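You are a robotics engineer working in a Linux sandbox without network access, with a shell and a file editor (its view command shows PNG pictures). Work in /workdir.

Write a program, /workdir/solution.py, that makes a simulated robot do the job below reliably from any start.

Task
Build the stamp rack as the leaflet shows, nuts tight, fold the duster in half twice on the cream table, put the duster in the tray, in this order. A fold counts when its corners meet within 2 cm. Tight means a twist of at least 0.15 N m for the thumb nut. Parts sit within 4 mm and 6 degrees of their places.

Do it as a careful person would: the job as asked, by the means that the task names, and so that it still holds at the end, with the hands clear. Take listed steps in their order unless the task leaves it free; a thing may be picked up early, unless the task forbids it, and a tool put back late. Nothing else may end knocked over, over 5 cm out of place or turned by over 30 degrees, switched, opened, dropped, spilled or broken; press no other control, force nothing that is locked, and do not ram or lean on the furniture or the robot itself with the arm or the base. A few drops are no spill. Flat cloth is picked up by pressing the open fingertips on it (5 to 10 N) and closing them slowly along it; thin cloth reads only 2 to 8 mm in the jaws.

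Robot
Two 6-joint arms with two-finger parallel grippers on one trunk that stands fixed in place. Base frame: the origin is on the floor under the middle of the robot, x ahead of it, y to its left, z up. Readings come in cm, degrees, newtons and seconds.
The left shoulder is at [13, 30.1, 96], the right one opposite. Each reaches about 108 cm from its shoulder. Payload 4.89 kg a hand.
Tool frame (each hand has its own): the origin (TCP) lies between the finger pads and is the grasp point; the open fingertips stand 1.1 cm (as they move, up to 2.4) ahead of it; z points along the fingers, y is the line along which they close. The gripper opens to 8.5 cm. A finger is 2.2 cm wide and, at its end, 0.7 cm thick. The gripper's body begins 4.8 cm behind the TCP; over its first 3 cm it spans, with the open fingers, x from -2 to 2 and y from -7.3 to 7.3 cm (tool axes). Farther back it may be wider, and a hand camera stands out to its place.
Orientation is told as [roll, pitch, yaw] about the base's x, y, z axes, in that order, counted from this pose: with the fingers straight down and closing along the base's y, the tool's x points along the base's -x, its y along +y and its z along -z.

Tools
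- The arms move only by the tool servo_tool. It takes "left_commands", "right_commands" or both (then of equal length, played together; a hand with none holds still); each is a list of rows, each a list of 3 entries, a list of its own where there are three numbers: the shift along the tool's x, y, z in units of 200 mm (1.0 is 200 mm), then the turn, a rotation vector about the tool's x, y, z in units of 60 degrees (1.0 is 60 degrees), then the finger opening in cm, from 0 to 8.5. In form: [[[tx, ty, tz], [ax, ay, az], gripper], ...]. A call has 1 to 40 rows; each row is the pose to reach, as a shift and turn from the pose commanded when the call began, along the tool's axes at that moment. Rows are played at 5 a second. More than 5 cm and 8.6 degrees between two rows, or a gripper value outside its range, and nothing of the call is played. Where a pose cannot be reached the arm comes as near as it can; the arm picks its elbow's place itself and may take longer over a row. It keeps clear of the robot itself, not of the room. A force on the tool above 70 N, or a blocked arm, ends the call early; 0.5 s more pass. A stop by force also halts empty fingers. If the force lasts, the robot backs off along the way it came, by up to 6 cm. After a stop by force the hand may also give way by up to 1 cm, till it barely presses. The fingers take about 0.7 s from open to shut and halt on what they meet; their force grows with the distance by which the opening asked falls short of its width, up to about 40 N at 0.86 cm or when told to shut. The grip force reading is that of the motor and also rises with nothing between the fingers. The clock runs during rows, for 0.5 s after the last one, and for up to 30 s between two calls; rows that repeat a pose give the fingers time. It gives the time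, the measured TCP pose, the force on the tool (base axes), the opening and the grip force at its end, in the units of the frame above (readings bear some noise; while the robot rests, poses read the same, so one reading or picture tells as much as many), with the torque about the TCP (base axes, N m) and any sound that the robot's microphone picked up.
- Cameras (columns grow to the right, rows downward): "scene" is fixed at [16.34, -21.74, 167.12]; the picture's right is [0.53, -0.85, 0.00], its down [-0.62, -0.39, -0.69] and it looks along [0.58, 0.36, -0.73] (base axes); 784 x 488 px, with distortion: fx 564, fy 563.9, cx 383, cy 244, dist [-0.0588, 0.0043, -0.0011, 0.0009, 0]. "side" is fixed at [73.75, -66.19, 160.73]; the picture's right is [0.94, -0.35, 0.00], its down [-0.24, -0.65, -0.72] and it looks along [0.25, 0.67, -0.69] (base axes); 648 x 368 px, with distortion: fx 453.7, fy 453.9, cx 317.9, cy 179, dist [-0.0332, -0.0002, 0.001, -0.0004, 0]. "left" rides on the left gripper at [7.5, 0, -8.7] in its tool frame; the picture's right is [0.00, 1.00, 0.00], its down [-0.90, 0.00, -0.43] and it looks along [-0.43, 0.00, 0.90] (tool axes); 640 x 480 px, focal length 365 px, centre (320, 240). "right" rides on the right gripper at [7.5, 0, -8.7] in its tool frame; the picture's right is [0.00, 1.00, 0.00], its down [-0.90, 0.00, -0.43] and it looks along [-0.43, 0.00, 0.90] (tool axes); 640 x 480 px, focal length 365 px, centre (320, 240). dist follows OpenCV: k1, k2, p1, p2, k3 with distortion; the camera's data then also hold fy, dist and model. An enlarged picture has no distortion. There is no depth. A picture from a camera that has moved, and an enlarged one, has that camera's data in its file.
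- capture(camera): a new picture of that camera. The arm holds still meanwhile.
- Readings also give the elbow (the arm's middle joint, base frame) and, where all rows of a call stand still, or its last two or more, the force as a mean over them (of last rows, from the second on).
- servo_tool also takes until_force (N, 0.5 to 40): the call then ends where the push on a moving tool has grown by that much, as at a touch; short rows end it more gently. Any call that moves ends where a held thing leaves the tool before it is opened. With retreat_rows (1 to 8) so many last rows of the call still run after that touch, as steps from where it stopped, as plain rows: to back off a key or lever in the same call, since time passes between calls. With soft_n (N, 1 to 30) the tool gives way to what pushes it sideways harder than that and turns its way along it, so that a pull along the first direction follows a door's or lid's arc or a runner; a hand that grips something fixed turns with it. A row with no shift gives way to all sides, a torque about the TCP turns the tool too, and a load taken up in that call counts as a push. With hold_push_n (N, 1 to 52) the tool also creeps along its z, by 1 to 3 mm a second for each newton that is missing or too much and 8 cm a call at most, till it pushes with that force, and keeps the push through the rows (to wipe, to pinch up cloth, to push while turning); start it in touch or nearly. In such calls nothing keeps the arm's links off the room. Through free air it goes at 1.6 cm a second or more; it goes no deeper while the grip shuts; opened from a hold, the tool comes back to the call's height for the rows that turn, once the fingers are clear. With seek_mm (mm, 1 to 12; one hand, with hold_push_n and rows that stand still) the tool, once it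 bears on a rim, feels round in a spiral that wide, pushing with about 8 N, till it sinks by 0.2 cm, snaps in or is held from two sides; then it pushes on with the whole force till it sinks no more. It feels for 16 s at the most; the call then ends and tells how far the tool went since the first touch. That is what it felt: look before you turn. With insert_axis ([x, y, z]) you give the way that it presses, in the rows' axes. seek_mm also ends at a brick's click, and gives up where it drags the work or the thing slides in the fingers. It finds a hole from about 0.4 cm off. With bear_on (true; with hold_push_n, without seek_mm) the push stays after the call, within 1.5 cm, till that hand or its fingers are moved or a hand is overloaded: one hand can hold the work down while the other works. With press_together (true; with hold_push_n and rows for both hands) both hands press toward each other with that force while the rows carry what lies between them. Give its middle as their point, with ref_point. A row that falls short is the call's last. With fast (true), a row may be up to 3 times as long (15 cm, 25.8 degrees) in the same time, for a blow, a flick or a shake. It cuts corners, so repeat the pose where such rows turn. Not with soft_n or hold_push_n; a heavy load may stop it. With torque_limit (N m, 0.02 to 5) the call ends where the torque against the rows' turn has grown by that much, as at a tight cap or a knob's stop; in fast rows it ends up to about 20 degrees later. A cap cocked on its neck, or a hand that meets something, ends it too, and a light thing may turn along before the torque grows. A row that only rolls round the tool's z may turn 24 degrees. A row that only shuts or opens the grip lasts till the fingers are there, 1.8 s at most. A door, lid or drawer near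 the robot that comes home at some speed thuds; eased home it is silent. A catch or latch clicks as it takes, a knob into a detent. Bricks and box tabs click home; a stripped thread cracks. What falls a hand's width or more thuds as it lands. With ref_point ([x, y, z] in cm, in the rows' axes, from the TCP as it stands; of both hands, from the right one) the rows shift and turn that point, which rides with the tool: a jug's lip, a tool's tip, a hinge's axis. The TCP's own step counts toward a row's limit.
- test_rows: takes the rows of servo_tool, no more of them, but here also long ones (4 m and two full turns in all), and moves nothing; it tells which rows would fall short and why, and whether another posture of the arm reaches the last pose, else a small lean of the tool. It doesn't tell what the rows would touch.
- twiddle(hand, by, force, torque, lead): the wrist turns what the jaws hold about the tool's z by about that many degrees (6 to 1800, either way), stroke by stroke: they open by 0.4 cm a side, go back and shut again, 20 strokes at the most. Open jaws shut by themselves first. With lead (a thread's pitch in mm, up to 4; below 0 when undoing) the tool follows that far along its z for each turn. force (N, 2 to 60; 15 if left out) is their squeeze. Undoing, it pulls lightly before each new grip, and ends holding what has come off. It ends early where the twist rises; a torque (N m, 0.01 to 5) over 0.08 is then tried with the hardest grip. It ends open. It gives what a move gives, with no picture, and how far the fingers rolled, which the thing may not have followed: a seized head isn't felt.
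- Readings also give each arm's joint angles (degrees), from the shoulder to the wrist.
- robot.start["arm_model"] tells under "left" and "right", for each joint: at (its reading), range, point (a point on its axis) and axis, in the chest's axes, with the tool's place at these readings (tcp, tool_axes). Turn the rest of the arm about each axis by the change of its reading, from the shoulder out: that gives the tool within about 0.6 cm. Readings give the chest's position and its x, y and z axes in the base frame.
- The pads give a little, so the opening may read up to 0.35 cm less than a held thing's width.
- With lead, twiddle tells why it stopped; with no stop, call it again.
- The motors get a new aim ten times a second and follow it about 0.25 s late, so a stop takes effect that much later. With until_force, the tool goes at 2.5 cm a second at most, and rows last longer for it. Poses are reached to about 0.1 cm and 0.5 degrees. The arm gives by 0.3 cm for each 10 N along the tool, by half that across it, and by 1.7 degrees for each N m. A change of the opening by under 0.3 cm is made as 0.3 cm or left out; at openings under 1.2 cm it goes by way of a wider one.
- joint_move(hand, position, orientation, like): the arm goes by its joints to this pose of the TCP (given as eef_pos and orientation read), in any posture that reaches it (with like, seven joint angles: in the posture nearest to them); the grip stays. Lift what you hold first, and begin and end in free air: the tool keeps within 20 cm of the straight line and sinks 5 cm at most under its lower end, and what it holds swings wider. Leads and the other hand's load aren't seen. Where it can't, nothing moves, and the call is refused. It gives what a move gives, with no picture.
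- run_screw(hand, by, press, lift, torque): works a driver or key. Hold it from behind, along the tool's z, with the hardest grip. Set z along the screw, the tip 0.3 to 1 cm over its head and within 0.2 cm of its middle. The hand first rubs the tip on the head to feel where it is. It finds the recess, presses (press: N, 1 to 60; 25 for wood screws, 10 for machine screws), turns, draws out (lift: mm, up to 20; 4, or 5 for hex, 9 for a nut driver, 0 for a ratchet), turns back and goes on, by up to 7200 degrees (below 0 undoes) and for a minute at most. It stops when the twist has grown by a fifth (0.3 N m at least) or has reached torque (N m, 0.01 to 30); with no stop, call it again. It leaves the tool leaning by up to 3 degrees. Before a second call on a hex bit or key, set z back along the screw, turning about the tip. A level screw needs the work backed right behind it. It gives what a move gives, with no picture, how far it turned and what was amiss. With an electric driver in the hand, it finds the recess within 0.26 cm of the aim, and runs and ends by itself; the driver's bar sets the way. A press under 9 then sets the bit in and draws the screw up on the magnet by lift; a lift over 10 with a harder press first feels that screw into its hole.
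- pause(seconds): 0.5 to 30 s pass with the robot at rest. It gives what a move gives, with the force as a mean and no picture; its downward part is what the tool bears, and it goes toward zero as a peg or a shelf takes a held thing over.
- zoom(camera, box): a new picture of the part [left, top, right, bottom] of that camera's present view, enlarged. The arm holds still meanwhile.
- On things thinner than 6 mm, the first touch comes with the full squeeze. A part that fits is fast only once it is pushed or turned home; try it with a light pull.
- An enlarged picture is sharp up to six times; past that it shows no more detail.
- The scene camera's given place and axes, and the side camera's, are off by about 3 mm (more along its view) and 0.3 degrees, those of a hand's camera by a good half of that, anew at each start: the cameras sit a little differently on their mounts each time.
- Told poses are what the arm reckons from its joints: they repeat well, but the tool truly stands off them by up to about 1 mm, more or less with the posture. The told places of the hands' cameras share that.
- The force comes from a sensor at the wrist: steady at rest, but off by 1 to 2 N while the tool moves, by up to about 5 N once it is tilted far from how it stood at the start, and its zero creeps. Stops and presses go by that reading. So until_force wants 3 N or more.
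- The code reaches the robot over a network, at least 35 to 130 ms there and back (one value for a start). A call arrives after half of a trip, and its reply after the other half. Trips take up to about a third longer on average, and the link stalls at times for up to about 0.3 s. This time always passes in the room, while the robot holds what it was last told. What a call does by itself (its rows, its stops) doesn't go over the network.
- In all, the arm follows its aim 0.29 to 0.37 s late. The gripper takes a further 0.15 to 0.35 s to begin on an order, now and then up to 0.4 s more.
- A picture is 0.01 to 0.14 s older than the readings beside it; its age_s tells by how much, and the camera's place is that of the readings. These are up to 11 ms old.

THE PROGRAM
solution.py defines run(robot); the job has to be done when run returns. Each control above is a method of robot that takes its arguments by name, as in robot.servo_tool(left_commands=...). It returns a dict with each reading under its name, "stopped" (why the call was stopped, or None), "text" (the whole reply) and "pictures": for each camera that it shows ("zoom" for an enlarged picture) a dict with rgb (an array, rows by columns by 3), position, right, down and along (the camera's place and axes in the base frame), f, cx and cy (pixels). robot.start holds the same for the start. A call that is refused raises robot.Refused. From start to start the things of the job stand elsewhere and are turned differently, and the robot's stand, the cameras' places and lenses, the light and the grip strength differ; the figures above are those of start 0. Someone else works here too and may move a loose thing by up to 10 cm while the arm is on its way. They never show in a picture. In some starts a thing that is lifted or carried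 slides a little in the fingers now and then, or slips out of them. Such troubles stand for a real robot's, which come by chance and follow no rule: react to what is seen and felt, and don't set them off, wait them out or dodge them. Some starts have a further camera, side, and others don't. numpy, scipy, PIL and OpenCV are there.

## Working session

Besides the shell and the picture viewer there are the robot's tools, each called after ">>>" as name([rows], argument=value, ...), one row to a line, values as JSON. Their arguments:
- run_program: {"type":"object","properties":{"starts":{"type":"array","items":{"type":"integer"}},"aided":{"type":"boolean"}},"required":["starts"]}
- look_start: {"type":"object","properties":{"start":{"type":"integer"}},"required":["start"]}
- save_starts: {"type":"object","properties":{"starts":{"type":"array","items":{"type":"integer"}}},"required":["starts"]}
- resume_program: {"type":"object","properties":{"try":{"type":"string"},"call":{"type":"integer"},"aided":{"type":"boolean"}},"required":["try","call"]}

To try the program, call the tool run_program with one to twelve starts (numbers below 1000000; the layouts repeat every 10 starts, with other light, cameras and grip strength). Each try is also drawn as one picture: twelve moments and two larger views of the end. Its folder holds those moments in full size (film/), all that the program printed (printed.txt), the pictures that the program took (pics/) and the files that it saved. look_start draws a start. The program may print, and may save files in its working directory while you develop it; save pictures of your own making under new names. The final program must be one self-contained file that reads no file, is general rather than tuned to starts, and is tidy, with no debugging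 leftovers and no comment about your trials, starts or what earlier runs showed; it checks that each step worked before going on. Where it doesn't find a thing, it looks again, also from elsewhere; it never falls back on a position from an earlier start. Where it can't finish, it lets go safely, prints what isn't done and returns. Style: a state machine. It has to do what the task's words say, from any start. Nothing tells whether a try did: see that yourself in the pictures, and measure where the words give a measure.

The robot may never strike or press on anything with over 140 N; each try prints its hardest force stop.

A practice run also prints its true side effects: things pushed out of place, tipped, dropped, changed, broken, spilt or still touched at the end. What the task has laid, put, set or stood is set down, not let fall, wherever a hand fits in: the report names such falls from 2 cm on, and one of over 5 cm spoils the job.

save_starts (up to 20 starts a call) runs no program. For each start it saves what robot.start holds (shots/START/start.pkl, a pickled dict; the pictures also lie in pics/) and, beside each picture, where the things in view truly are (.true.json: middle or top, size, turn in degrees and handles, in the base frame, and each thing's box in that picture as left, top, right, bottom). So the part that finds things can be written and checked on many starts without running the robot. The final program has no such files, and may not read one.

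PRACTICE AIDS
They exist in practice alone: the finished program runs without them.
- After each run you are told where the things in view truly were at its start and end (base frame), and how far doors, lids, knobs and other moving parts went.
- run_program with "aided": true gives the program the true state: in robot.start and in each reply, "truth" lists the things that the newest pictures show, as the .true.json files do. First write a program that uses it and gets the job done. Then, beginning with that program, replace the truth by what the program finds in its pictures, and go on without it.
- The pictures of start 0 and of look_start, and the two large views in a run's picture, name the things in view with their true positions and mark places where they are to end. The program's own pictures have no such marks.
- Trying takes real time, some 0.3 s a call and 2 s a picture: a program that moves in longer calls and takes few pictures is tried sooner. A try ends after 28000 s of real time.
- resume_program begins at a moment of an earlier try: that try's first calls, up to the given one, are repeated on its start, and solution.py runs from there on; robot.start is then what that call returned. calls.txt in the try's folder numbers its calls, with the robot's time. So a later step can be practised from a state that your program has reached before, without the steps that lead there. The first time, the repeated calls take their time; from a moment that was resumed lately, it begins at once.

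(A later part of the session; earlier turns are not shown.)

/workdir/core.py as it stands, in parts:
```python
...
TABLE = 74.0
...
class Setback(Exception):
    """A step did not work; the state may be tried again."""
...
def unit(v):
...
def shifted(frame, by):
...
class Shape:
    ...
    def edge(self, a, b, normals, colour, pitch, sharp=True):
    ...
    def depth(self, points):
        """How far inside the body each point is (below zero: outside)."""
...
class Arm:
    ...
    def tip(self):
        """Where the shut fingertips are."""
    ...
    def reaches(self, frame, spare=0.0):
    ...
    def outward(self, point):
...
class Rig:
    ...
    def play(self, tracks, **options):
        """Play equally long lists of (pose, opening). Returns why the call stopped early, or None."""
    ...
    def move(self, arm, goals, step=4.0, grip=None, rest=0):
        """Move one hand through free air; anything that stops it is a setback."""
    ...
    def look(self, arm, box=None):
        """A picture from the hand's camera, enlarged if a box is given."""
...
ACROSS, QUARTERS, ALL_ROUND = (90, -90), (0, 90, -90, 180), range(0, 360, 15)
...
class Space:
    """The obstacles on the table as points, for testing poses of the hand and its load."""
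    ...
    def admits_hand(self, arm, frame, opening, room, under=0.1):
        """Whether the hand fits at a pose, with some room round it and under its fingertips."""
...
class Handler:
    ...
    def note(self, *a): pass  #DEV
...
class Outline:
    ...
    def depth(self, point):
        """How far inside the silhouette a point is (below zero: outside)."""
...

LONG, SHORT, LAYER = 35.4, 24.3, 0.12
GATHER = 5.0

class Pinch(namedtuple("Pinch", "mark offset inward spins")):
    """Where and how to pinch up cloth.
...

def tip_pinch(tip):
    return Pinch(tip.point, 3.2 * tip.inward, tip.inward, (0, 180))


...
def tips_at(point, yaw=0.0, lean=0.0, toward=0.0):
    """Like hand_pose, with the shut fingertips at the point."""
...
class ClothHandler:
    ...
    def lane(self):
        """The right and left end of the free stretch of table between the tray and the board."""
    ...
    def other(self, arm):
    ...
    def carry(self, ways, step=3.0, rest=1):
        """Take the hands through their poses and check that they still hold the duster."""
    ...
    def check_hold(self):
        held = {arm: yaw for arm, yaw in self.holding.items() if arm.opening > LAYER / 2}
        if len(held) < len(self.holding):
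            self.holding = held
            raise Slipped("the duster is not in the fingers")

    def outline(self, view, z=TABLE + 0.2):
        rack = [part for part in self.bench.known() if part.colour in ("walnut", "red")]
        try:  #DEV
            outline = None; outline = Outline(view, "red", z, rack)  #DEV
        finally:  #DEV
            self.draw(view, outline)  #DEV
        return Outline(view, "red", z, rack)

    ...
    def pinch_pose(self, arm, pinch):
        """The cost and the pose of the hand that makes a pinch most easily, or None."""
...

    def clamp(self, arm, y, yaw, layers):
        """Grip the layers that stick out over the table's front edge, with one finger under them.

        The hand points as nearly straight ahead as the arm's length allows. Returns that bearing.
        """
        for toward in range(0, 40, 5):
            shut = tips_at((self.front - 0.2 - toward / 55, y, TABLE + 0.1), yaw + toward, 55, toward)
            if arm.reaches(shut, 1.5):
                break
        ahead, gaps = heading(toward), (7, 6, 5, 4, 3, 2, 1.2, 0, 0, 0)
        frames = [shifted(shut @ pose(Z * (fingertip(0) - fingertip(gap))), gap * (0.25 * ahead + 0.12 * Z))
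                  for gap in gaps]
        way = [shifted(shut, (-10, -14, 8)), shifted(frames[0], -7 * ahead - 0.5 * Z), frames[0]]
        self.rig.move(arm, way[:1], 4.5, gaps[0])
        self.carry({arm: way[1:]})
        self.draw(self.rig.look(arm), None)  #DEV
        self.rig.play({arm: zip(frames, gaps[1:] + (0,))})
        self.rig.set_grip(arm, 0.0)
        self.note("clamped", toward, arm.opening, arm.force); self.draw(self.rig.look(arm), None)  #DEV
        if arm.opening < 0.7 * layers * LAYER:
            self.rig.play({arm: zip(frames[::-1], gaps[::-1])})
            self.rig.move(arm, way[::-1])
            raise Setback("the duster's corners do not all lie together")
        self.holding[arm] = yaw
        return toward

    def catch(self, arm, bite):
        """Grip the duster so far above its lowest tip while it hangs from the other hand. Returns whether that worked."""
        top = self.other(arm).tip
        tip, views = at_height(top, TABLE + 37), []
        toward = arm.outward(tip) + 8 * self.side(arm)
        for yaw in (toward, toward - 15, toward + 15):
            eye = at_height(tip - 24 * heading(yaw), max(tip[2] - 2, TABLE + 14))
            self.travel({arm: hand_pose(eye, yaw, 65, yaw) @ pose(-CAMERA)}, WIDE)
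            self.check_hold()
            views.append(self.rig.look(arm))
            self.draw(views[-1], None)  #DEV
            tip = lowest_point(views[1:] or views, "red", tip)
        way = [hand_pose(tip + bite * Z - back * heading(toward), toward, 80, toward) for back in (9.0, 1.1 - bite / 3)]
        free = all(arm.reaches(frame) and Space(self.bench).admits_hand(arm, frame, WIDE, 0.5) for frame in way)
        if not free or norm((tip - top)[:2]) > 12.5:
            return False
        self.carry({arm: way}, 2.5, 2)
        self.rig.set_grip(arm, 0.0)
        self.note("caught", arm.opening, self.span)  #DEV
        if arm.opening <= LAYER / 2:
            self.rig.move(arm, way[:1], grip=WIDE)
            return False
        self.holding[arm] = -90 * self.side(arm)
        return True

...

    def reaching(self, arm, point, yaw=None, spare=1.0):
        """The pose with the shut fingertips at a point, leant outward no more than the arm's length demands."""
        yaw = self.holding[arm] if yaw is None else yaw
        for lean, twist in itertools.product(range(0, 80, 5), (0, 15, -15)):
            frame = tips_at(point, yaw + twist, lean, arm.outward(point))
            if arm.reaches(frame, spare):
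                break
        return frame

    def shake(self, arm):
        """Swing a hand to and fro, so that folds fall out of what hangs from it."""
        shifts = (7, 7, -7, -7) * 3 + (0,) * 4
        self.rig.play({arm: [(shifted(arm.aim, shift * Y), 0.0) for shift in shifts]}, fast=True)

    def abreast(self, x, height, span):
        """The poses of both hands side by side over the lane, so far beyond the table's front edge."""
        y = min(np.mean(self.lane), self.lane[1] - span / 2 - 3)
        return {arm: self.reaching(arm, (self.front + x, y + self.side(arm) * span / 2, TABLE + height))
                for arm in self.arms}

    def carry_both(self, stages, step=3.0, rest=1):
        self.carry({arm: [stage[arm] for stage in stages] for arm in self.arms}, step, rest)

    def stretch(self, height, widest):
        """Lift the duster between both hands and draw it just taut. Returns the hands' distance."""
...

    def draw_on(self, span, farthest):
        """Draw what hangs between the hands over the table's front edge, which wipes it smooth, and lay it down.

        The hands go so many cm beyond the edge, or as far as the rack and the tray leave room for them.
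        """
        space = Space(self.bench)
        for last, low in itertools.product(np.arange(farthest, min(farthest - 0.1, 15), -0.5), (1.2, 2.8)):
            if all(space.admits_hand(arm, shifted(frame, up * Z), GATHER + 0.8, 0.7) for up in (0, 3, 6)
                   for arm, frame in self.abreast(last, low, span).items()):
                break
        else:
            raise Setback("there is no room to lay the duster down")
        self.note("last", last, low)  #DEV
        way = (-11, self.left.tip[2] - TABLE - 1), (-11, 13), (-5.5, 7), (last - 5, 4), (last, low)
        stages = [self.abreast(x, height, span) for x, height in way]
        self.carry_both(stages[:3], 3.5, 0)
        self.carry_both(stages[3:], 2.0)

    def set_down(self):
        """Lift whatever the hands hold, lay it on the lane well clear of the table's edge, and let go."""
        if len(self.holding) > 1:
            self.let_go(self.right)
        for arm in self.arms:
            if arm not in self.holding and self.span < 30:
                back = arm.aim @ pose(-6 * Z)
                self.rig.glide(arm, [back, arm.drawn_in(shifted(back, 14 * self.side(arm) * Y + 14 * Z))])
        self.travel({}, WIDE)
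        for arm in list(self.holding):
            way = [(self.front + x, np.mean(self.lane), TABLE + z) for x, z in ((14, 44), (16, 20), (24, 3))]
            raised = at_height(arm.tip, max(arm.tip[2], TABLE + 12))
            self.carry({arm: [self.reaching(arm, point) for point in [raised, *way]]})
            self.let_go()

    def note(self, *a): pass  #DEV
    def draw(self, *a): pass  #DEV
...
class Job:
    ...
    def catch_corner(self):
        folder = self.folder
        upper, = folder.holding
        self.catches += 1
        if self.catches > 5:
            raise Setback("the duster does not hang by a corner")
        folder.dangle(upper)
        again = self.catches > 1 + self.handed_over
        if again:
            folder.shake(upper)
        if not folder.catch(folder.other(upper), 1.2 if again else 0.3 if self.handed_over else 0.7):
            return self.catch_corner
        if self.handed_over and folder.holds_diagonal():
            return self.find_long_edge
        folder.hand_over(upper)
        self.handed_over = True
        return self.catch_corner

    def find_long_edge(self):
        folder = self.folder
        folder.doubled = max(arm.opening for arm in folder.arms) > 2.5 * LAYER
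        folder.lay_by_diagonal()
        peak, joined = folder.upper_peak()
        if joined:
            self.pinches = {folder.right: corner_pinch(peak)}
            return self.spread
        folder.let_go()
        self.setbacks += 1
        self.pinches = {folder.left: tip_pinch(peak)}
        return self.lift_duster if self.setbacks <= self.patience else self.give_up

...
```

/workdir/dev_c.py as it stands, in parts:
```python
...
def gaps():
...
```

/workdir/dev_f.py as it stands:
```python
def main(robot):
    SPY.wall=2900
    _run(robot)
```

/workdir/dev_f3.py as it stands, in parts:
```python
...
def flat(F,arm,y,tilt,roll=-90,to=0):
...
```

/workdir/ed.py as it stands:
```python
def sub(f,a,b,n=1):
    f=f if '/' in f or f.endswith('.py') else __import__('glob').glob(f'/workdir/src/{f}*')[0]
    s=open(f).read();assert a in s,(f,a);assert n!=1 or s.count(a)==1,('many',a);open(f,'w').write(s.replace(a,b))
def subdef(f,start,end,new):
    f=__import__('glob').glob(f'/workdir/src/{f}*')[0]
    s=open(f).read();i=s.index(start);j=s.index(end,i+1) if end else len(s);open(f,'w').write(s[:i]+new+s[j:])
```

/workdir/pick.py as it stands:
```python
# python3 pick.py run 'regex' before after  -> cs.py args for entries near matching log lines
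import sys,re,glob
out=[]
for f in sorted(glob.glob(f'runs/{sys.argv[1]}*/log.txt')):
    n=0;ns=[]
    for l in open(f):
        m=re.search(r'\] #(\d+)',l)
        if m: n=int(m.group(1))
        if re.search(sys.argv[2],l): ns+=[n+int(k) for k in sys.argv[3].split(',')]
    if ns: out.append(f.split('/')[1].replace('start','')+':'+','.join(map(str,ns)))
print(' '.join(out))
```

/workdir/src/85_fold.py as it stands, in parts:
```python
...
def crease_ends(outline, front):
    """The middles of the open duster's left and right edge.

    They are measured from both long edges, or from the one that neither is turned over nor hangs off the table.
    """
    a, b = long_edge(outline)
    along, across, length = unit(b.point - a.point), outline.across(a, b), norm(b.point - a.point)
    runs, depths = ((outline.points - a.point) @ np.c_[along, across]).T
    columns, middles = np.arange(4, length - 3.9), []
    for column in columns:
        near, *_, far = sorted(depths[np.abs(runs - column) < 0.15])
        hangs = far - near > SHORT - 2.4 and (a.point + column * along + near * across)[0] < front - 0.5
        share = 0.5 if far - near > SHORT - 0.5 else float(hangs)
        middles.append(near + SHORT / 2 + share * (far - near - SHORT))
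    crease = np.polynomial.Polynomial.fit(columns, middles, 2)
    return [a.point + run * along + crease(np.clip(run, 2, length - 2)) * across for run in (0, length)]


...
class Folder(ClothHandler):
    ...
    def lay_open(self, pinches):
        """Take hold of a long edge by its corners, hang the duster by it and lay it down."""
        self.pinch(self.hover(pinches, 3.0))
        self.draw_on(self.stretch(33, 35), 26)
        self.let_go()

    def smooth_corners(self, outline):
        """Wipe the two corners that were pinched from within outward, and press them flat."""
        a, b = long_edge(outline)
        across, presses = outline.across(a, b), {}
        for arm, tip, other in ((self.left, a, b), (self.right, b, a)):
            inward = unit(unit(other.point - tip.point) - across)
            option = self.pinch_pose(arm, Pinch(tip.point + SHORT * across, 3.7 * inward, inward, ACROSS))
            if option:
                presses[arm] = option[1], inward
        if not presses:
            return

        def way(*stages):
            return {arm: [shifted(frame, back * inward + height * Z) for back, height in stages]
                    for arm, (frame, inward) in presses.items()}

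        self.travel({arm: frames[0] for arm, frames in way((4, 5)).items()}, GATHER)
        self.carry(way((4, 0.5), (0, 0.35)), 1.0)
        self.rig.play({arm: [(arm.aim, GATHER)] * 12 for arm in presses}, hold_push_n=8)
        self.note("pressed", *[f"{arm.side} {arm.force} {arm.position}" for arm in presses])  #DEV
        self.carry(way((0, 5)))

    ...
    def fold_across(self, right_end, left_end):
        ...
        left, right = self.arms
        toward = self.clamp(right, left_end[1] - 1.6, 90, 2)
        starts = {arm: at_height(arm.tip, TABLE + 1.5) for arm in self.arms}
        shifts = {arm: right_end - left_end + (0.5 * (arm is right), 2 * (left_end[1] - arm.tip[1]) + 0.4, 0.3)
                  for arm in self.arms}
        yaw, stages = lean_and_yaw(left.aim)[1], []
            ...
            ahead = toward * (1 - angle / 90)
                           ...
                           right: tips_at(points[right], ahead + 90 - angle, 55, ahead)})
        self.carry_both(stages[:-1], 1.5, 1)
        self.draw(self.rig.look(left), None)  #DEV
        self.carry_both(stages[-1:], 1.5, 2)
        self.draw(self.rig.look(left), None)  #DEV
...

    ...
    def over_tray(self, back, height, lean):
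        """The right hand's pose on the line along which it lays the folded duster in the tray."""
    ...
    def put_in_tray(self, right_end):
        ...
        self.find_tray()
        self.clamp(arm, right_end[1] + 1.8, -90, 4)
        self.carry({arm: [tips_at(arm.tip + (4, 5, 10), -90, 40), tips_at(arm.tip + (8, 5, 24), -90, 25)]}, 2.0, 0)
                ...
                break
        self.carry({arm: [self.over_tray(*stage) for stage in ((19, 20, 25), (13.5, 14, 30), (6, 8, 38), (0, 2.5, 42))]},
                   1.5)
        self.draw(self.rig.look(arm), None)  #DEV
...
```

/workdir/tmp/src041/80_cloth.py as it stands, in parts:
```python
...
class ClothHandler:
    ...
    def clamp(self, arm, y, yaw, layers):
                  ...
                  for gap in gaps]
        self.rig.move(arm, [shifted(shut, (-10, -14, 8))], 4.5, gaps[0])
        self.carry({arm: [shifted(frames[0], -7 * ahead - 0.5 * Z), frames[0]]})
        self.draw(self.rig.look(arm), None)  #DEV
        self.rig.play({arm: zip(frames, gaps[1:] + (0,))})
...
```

```bash
cd /workdir && export PYTHONPATH=$PYTHONPATH:/workdir && grep -B1 -A24 '>> view 23' runs/043_start156/log.txt | grep -v carry | cut -c1-170; python3 cs.py -4 $(python3 pick.py 043_start156 '>> view 23' 0,3,4,5)
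```

```text
[516 958s] #119 area 735 35.6x21.9 ([[81.1, 3.7, 77.0], [82.1, 35.9, 74.6], [64.9, 38.3, 74.4], [61.7, 2.9, 74.9]], 0.86)
[516 958s] >> view 23 735 35.6x21.9 [17.4 19.5 32.3 35.5 38.3 38.8]
[516 958s] == fold_once
[518 963s] #120 area 324 23.6x21.6 ([[81.1, 3.7, 77.0], [82.1, 35.9, 74.6], [64.9, 38.3, 74.4], [61.7, 2.9, 74.9]], 0.86)
[519 963s] #121 area 329 23.4x22.4 ([[81.1, 3.7, 77.0], [82.1, 35.9, 74.6], [64.9, 38.3, 74.4], [61.7, 2.9, 74.9]], 0.86)
[521 966s] touch left [-1.2  0.   2.7] [ 0.01 -0.07  0.01] [ 0.06  0.07 -0.06] [ 0.07 -0.31  0.  ] right [-1.5  0.4  4.1] [-0.17 -0.1   0.01] [ 0.04  0.   -0.01] [-0.2   
[522 973s] pinched left 0.25 [ 0.6 -1.4  7.1] [76.98 35.15 76.58] 0 right 0.25 [0.  0.6 7.5] [73.97  4.13 76.58] 0
[525 980s] taut 32.05 3.05 31.54
[526 981s] last 8.60 1.20
[533 997s] #122 area 416 35.5x12.5 ([[58.0, 3.4, 74.0], [59.2, 38.2, 74.1], [56.6, 38.1, 73.5], [57.5, 3.0, 75.4]], 0.48)
[533 997s] >> strip 416 35.5x12.5 [ 1.5  2.7 34.7 34.8 35.2 35.3]
[533 997s] ends [-1.18 -1.73] [35.37]
[533 997s] == fold_twice
[536 1003s] #123 - ([[58.0, 3.4, 74.0], [59.2, 38.2, 74.1], [56.6, 38.1, 73.6], [57.5, 3.0, 75.5]], 0.48)
[538 1007s] clamped 0 0.31 [ 4.2 -1.1 -1.9]
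[539 1007s] #124 - ([[58.0, 3.4, 74.0], [58.9, 38.0, 74.1], [56.5, 37.4, 75.8], [57.5, 3.0, 75.5]], 0.48)
```

View /workdir/tmp/a.png

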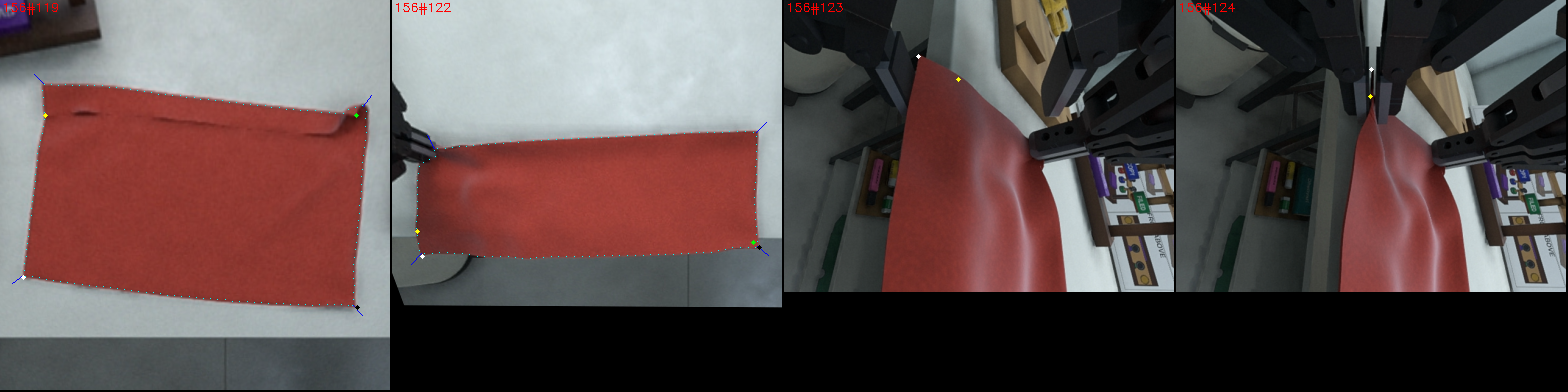

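```bash
cd /workdir && export PYTHONPATH=$PYTHONPATH:/workdir && python3 - <<'E'
from ed import *
sub('75','< 1500','< 600')
subdef('80','    def reaching(','    def shake(','''    def reaching(self, arm, point, yaw=None, spare=1.0, least=0):
        """The pose with the shut fingertips at a point, leant outward by the least angle that the arm's length allows."""
        yaw = self.holding[arm] if yaw is None else yaw
        for lean, twist in itertools.product(range(least, 80, 5), (0, 15, -15)):
            frame = tips_at(point, yaw + twist, lean, arm.outward(point))
            if arm.reaches(frame, spare):
                break
        return frame

''')
subdef('80','    def abreast(','    def carry_both(','''    def abreast(self, x, height, span, skew=0.0, lean=0):
        """The poses of both hands side by side over the lane, so far beyond the table's front edge.

        The right hand is ahead by the skew; the lean keeps the left gripper's body back from the rack.
        """
        middle = np.array([self.front + x, min(np.mean(self.lane), self.lane[1] - span / 2 - 3), TABLE + height])
        return {self.left: self.reaching(self.left, middle + span / 2 * Y, least=lean),
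                self.right: self.reaching(self.right, middle - span / 2 * Y + skew * X)}

''')
subdef('80','    def draw_on(','    def set_down(','''    def draw_on(self, span, farthest, skew=0.0):
        """Draw what hangs between the hands over the table's front edge, which wipes it smooth, and lay it down.

        The hands go so many cm beyond the edge, or as far as the rack and the tray leave room for them.
        """
        space = Space(self.bench)
        for last, low, lean in itertools.product(np.arange(farthest, farthest - 8, -0.5), (1.2, 2.8), (0, 10, 20)):
            if all(space.admits_hand(arm, shifted(frame, up * Z), GATHER + 0.8, 0.7) for up in (0, 3, 6)
                   for arm, frame in self.abreast(last, low, span, skew, lean).items()):
                break
        else:
            raise Setback("there is no room to lay the duster down")
        self.note("last", last, low, lean)  #DEV
        way = (-11, self.left.tip[2] - TABLE - 1), (-11, 13), (-5.5, 7)
        self.carry_both([self.abreast(x, height, span) for x, height in way], 3.5, 0)
        self.carry_both([self.abreast(x, height, span, skew, lean) for x, height in ((last - 5, 4), (last, low))], 2.0)

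''')
sub('80','def clamp(self, arm, y, yaw, layers):','def clamp(self, arm, y, yaw):')
sub('80','''        way = [shifted(shut, (-10, -14, 8)), shifted(frames[0], -7 * ahead - 0.5 * Z), frames[0]]
        self.rig.move(arm, way[:1], 4.5, gaps[0])
        self.carry({arm: way[1:]})
''','''        self.rig.move(arm, [shifted(shut, (-10, -14, 8))], 4.5, gaps[0])
        self.carry({arm: [shifted(frames[0], -7 * ahead - 0.5 * Z), frames[0]]})
''')
sub('80','''        if arm.opening < 0.7 * layers * LAYER:
            self.rig.play({arm: zip(frames[::-1], gaps[::-1])})
            self.rig.move(arm, way[::-1])
            raise Setback("the duster's corners do not all lie together")
''','')
sub('80','''    def outline(self, view''','''    def check_layers(self, arm, count):
        if arm.opening < thickness(count):
            raise Setback("not all of the duster's corners are in the fingers")

    def outline(self, view''')
sub('80','LONG, SHORT, LAYER = 35.4, 24.3, 0.12','LONG, SHORT = 35.4, 24.3')
sub('80','''def tip_pinch(''','''def thickness(layers):
    """The least that the jaws read on so many layers of the duster."""
    return 0.085 + 0.065 * layers


def tip_pinch(''')
sub('80','arm.opening > LAYER / 2','arm.opening > EMPTY')
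sub('80','arm.opening <= LAYER / 2','arm.opening <= EMPTY')
sub('80','GATHER = 5.0','# The opening with which the fingers begin a pinch, and the most that they read when shut on nothing.\nGATHER, EMPTY = 5.0, 0.06')
sub('90','> 2.5 * LAYER','> thickness(3.5)')
sub('90','''        if again:
            folder.shake''','''        if again and self.handed_over:
            folder.shake''')
sub('85','self.draw_on(self.stretch(33, 35), 26)','self.draw_on(self.stretch(33, 35), 23, 2.0)')
sub('85','''            inward = unit(unit(other.point - tip.point) - across)
            option = self.pinch_pose(arm, Pinch(tip.point + SHORT * across, 3.7 * inward, inward, ACROSS))
            if option:''','''            corner, inward = tip.point + SHORT * across, unit(unit(other.point - tip.point) - across)
            option = self.pinch_pose(arm, Pinch(corner, 3.7 * inward, inward, ACROSS))
            if option and outline.depth(corner) > -3:''')
sub('85','from within outward, and press them flat."""','from within outward and press them flat, unless they are turned over."""')
sub('85','middles.append(near + SHORT / 2 + share','middles.append(near + SHORT / 2 - 0.35 + share')
sub('85','''    """The middles of the open duster's left and right edge.
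''','''    """The middles of the open duster's left and right edge, with a little to spare for the half that goes under.
''')
sub('85','left_end[1] - 1.6, 90, 2)','left_end[1] - 1.6, 90)')
sub('85','(0.5 * (arm is right), 2 *','(0.15 if arm is right else -0.35, 2 *')
sub('85','''        self.carry_both(stages[:-1], 1.5, 1)
        self.draw(self.rig.look(left), None)  #DEV
''','''        self.carry_both(stages[:-1], 1.5, 1)
        self.check_layers(right, 2)
''')
sub('85','right_end[1] + 1.8, -90, 4)','right_end[1] + 1.8, -90)')
sub('85','''                break
        self.carry({arm: [self.over_tray(*stage)''','''                break
        self.check_layers(arm, 4)
        self.carry({arm: [self.over_tray(*stage)''')
E
grep -n "LAYER\|EMPTY" src/* dev*.py tmp/fake.py | head; cat tmp/fake.py | head -60; cat build.py
```

```text
src/80_cloth.py:5:GATHER, EMPTY = 5.0, 0.06
src/80_cloth.py:96:        held = {arm: yaw for arm, yaw in self.holding.items() if arm.opening > EMPTY}
src/80_cloth.py:234:        if arm.opening <= EMPTY:
# kinematic fake robot: checks rows and flow with canned pictures
import sys;sys.path.insert(0,'/workdir')
import solution as S, numpy as np, pickle
from dev import *
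class Rb:
    class Refused(Exception): pass
    start=ST0
    def __init__(s): s.p={'left':LEFT.pose,'right':RIGHT.pose};s.g={'left':8.5,'right':8.5}
    def servo_tool(s,**k):
        r=dict(ST0,stopped=None,text='')
        for side in s.p:
            p0=last=s.p[side]
            for t,a,g in k.get(side+'_commands',[]):
                p=p0@pose(np.array(t)*20,turn(np.array(a)*60));assert norm(p[:3,3]-last[:3,3])<=(15 if k.get('fast') else 5) and norm(turn_vector(last[:3,:3].T@p[:3,:3]))<8.6 and 0<=g<=8.5
                if not (LEFT if side=='left' else RIGHT).reaches(p,-.3): print('unreach',side,p[:3,3])
                last=p;s.g[side]=g
            s.p[side]=last;r[side+'_eef_pos']=last[:3,3];r[side+'_orientation']=Rotation.from_matrix(last[:3,:3]@DOWN).as_euler('xyz',degrees=True);r[side+'_opening']=max(s.g[side],.5)
        return r


S.TD=lambda:None;S.print=lambda *a:0;S.ClothHandler.draw=lambda *a:0;S.ClothHandler.probe=lambda *a:0
LAY=[(98.5,29,82.2,-10,-65),(103.5,24,81.7,-15.4,-84),(98.5,24,77.7,-13.8,-51),(103.5,19,85.1,-16.9,-79),(103.5,19,86.6,-19.5,-107),(98.5,19,78.1,-20.2,-84),(98.5,24,78.1,-15.1,-103),(98.5,29,80,-9.5,-87),(98.5,34,76.2,-5.1,-70),(98.5,24,81.6,-14.4,-73)]
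exec(open('tmp/fake_main.py').read())
import glob,sys
final='--final' in sys.argv
parts=[open(f).read().rstrip('\n') for f in sorted(glob.glob('/workdir/src/*.py'))]
core='\n\n\n'.join(parts)+'\n'
open('/workdir/core.py','w').write(core)
if final: core=''.join(l for l in core.splitlines(True) if '#DEV' not in l)
open('/workdir/solution.py','w').write(core+''.join('\n\n'+open(f).read() for f in sys.argv[1:] if not f.startswith('--')))
compile(open('/workdir/solution.py').read(),'solution.py','exec')
```

```bash
cd /workdir && export PYTHONPATH=$PYTHONPATH:/workdir && python3 - <<'E'
from ed import *
sub('90','thickness(3.5)','thickness(3)')
sub('80','''        space = Space(self.bench)
        for last, low, lean in itertools.product(np.arange(farthest, farthest - 8, -0.5), (1.2, 2.8), (0, 10, 20)):''','''        space, ends = Space(self.bench), [farthest, *np.arange(farthest - 0.5, 15, -0.5)]
        for last, low, lean in itertools.product(ends, (1.2, 2.8), (0, 10, 20)):''')
E
python3 build.py dev_log.py dev_c.py dev_f.py; cat tmp/fake_main.py; python3 tmp/fake.py | cut -c1-200 | head -30; cat dev_log.py
```

```text
for k,(tx,ty,x,y,a) in enumerate(LAY):
    J=S.resumed(Rb(),(tx-24,ty+31),(tx-6,ty+18),0,(x,y),a);F=J.folder;L,R=F.arms;S.SPY=S.Spy(F.rig.robot);F.rig.look=lambda *a:0;F.update_tray=lambda *a:0;print('layout',k)
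    F.look_down(L,6,np.mean(F.lane),30);F.find_tray();F.look_down(L,12,np.mean(F.lane),46)
    m=np.array([F.front+12,np.mean(F.lane),74.2]);P={L:S.Pinch(m,16*Y,-Y,(0,)),R:S.Pinch(m,-16*Y,Y,(0,180))}
    F.travel({a:shifted(f,9*Z) for a,f in F.pinch_poses(P).items()},5.);F.pinch(P)
    F.draw_on(F.stretch(19,32),8);F.let_go(R);F.look_down(R,6,L.tip[1]-27,32);e=L.tip-33.6*Y,L.tip+1.8*Y;print(' flip')
    F.fold_across(*e);F.look_down(L,8,L.tip[1]+7,18);print(' tray');F.put_in_tray(e[0]);F.look_down(R,x-F.front,y,32);J.stand_clear();F.holding={L:-90};F.set_down();F.holding={R:90};F.set_down()

    for G,T in((L,R),(R,L)):
      for span in (20,28,42):
        F.holding={G:-90*F.side(G)};F.dangle(G);tip=G.tip-span*Z;tw=T.outward(tip)+8*F.side(T);F.travel({T:hand_pose(tip,tw,80,tw)},0.);F.holding[T]=-90*F.side(T);F.hand_over(G);F.dangle(T)
layout 0
 flip
 tray
layout 1
 flip
 tray
layout 2
 flip
 tray
layout 3
 flip
 tray
layout 4
 flip
 tray
layout 5
 flip
 tray
layout 6
 flip
 tray
layout 7
 flip
 tray
layout 8
 flip
unreach right [53.54 16.51 77.18]
unreach right [52.2  16.51 77.18]
unreach right [51.2  16.51 78.18]
unreach right [50.2  16.51 79.18]
import pickle, traceback, time as _time, builtins as _bi
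np.set_printoptions(suppress=True, precision=2, linewidth=200)
NAMES={'base':'stamp rack base','pad':'small ink pad','post':'rack post','bar':'slotted bar','stamp':'round stamp','nut':'thumb nut','knob':'stamp knob'}
class Stop(BaseException): pass
_TXT=[];_BRIEF=[]
class Spy:
    def __init__(s, robot): s.r=robot; s.truth=robot.start.get('truth'); s.clock=robot.start.get('clock',0); s.calls=0; s.pics=0; s.log=[]; s.limit=1e9; s.wall=1e9; s.t0=_time.time()
    def __getattr__(s, name):
        f=getattr(s.r,name)
        if name not in ('servo_tool','capture','zoom','pause','joint_move','twiddle'): return f
        def g(**k):
            if s.clock>s.limit or _time.time()-s.t0>s.wall: raise Stop()
            o=f(**k); s.calls+=1; s.clock=o.get('clock',s.clock)
            if name in('capture','zoom'): s.truth=o.get('truth'); s.pics+=1
            for l in o['text'].splitlines():
                if 'so far' in l: continue
                if 'heard' in l or 'hand out of' in l or 'left the' in l or '70 N' in l or 'block' in l: say('!!',l[:200])
            return o
        return g
SPY=None
def _fmt(a): return f'{a:.2f}' if isinstance(a,(float,np.floating)) else str(a)
def say(*a): _TXT.append(' '.join([f'[{SPY.calls} {SPY.clock:.0f}s]',*map(_fmt,a)]))
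def print(*a): say('>>',*a);_BRIEF.append(_TXT[-1][:110])
def _note(self,label,part,*a): say(label,getattr(part,'name',part),*a)
def _err(p):
    T=[t for t in SPY.truth or [] if t['name']==NAMES.get(p.kind)]
    if not T or p.pose is None: return ''
    t=min(T,key=lambda t:norm(p.middle-t['centre']))
    return f"err {p.middle-t['centre']} tilt {p.tilt:.0f}/{t['tilt']}"+('' if p.kind in('nut','knob') else f" yaw {wrap(p.yaw-90-t['yaw']):.1f}")
def _pack(v): return dict(jpg=cv2.imencode('.jpg',v.rgb,[1,96,cv2.IMWRITE_JPEG_SAMPLING_FACTOR,cv2.IMWRITE_JPEG_SAMPLING_FACTOR_444])[1].tobytes(),**{k:getattr(v,k) for k in('tool','opening','eye','axes','focal','centre','white')})
def _show(self,label,views,part=None,*a):
    B=self.bench
    SPY.log.append(dict(label=label,call=SPY.calls,views=[_pack(v) for v in views],poses=[None if p.pose is None else p.pose.copy() for p in B.parts],fitted=[p.fitted for p in B.parts],part=None if part is None else B.parts.index(part),truth=SPY.truth,heaps=B.heaps))
    n=len(SPY.log)-1
    if part is None: say(f'#{n}',label,' '.join(f"{p.name}:{'MISSING' if p.pose is None else f'{p.middle.round(1)}/{p.tilt:.0f}'}" for p in B.parts if not p.fitted))
    else: say(f'#{n}',label,part.name,part.middle,_err(part) or f'tilt {part.tilt:.0f}',*a)
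Handler.note=_note;Handler.show=_show
_run=run
def main(robot): _run(robot)
def run(robot):
    global SPY
    SPY=Spy(robot)
    try: main(SPY)
    except Stop: print('LIMIT')
    except Exception: _TXT.append(traceback.format_exc());_BRIEF.append(_TXT[-1][-400:])
    pickle.dump(SPY.log,open('log.pkl','wb'))
    print('END real',round(_time.time()-SPY.t0),'pics',SPY.pics)
    open('log.txt','w').write('\n'.join(_TXT)+'\n')
    _bi.print('\n'.join(_BRIEF[-9:]))
```

```bash
cd /workdir && export PYTHONPATH=$PYTHONPATH:/workdir && sed -i 's/2900/3600/' dev_f.py && python3 build.py dev_log.py dev_c.py dev_f.py; python3 tmp/fake.py | tail -4
```

```text
 tray
layout 9
 flip
 tray
```

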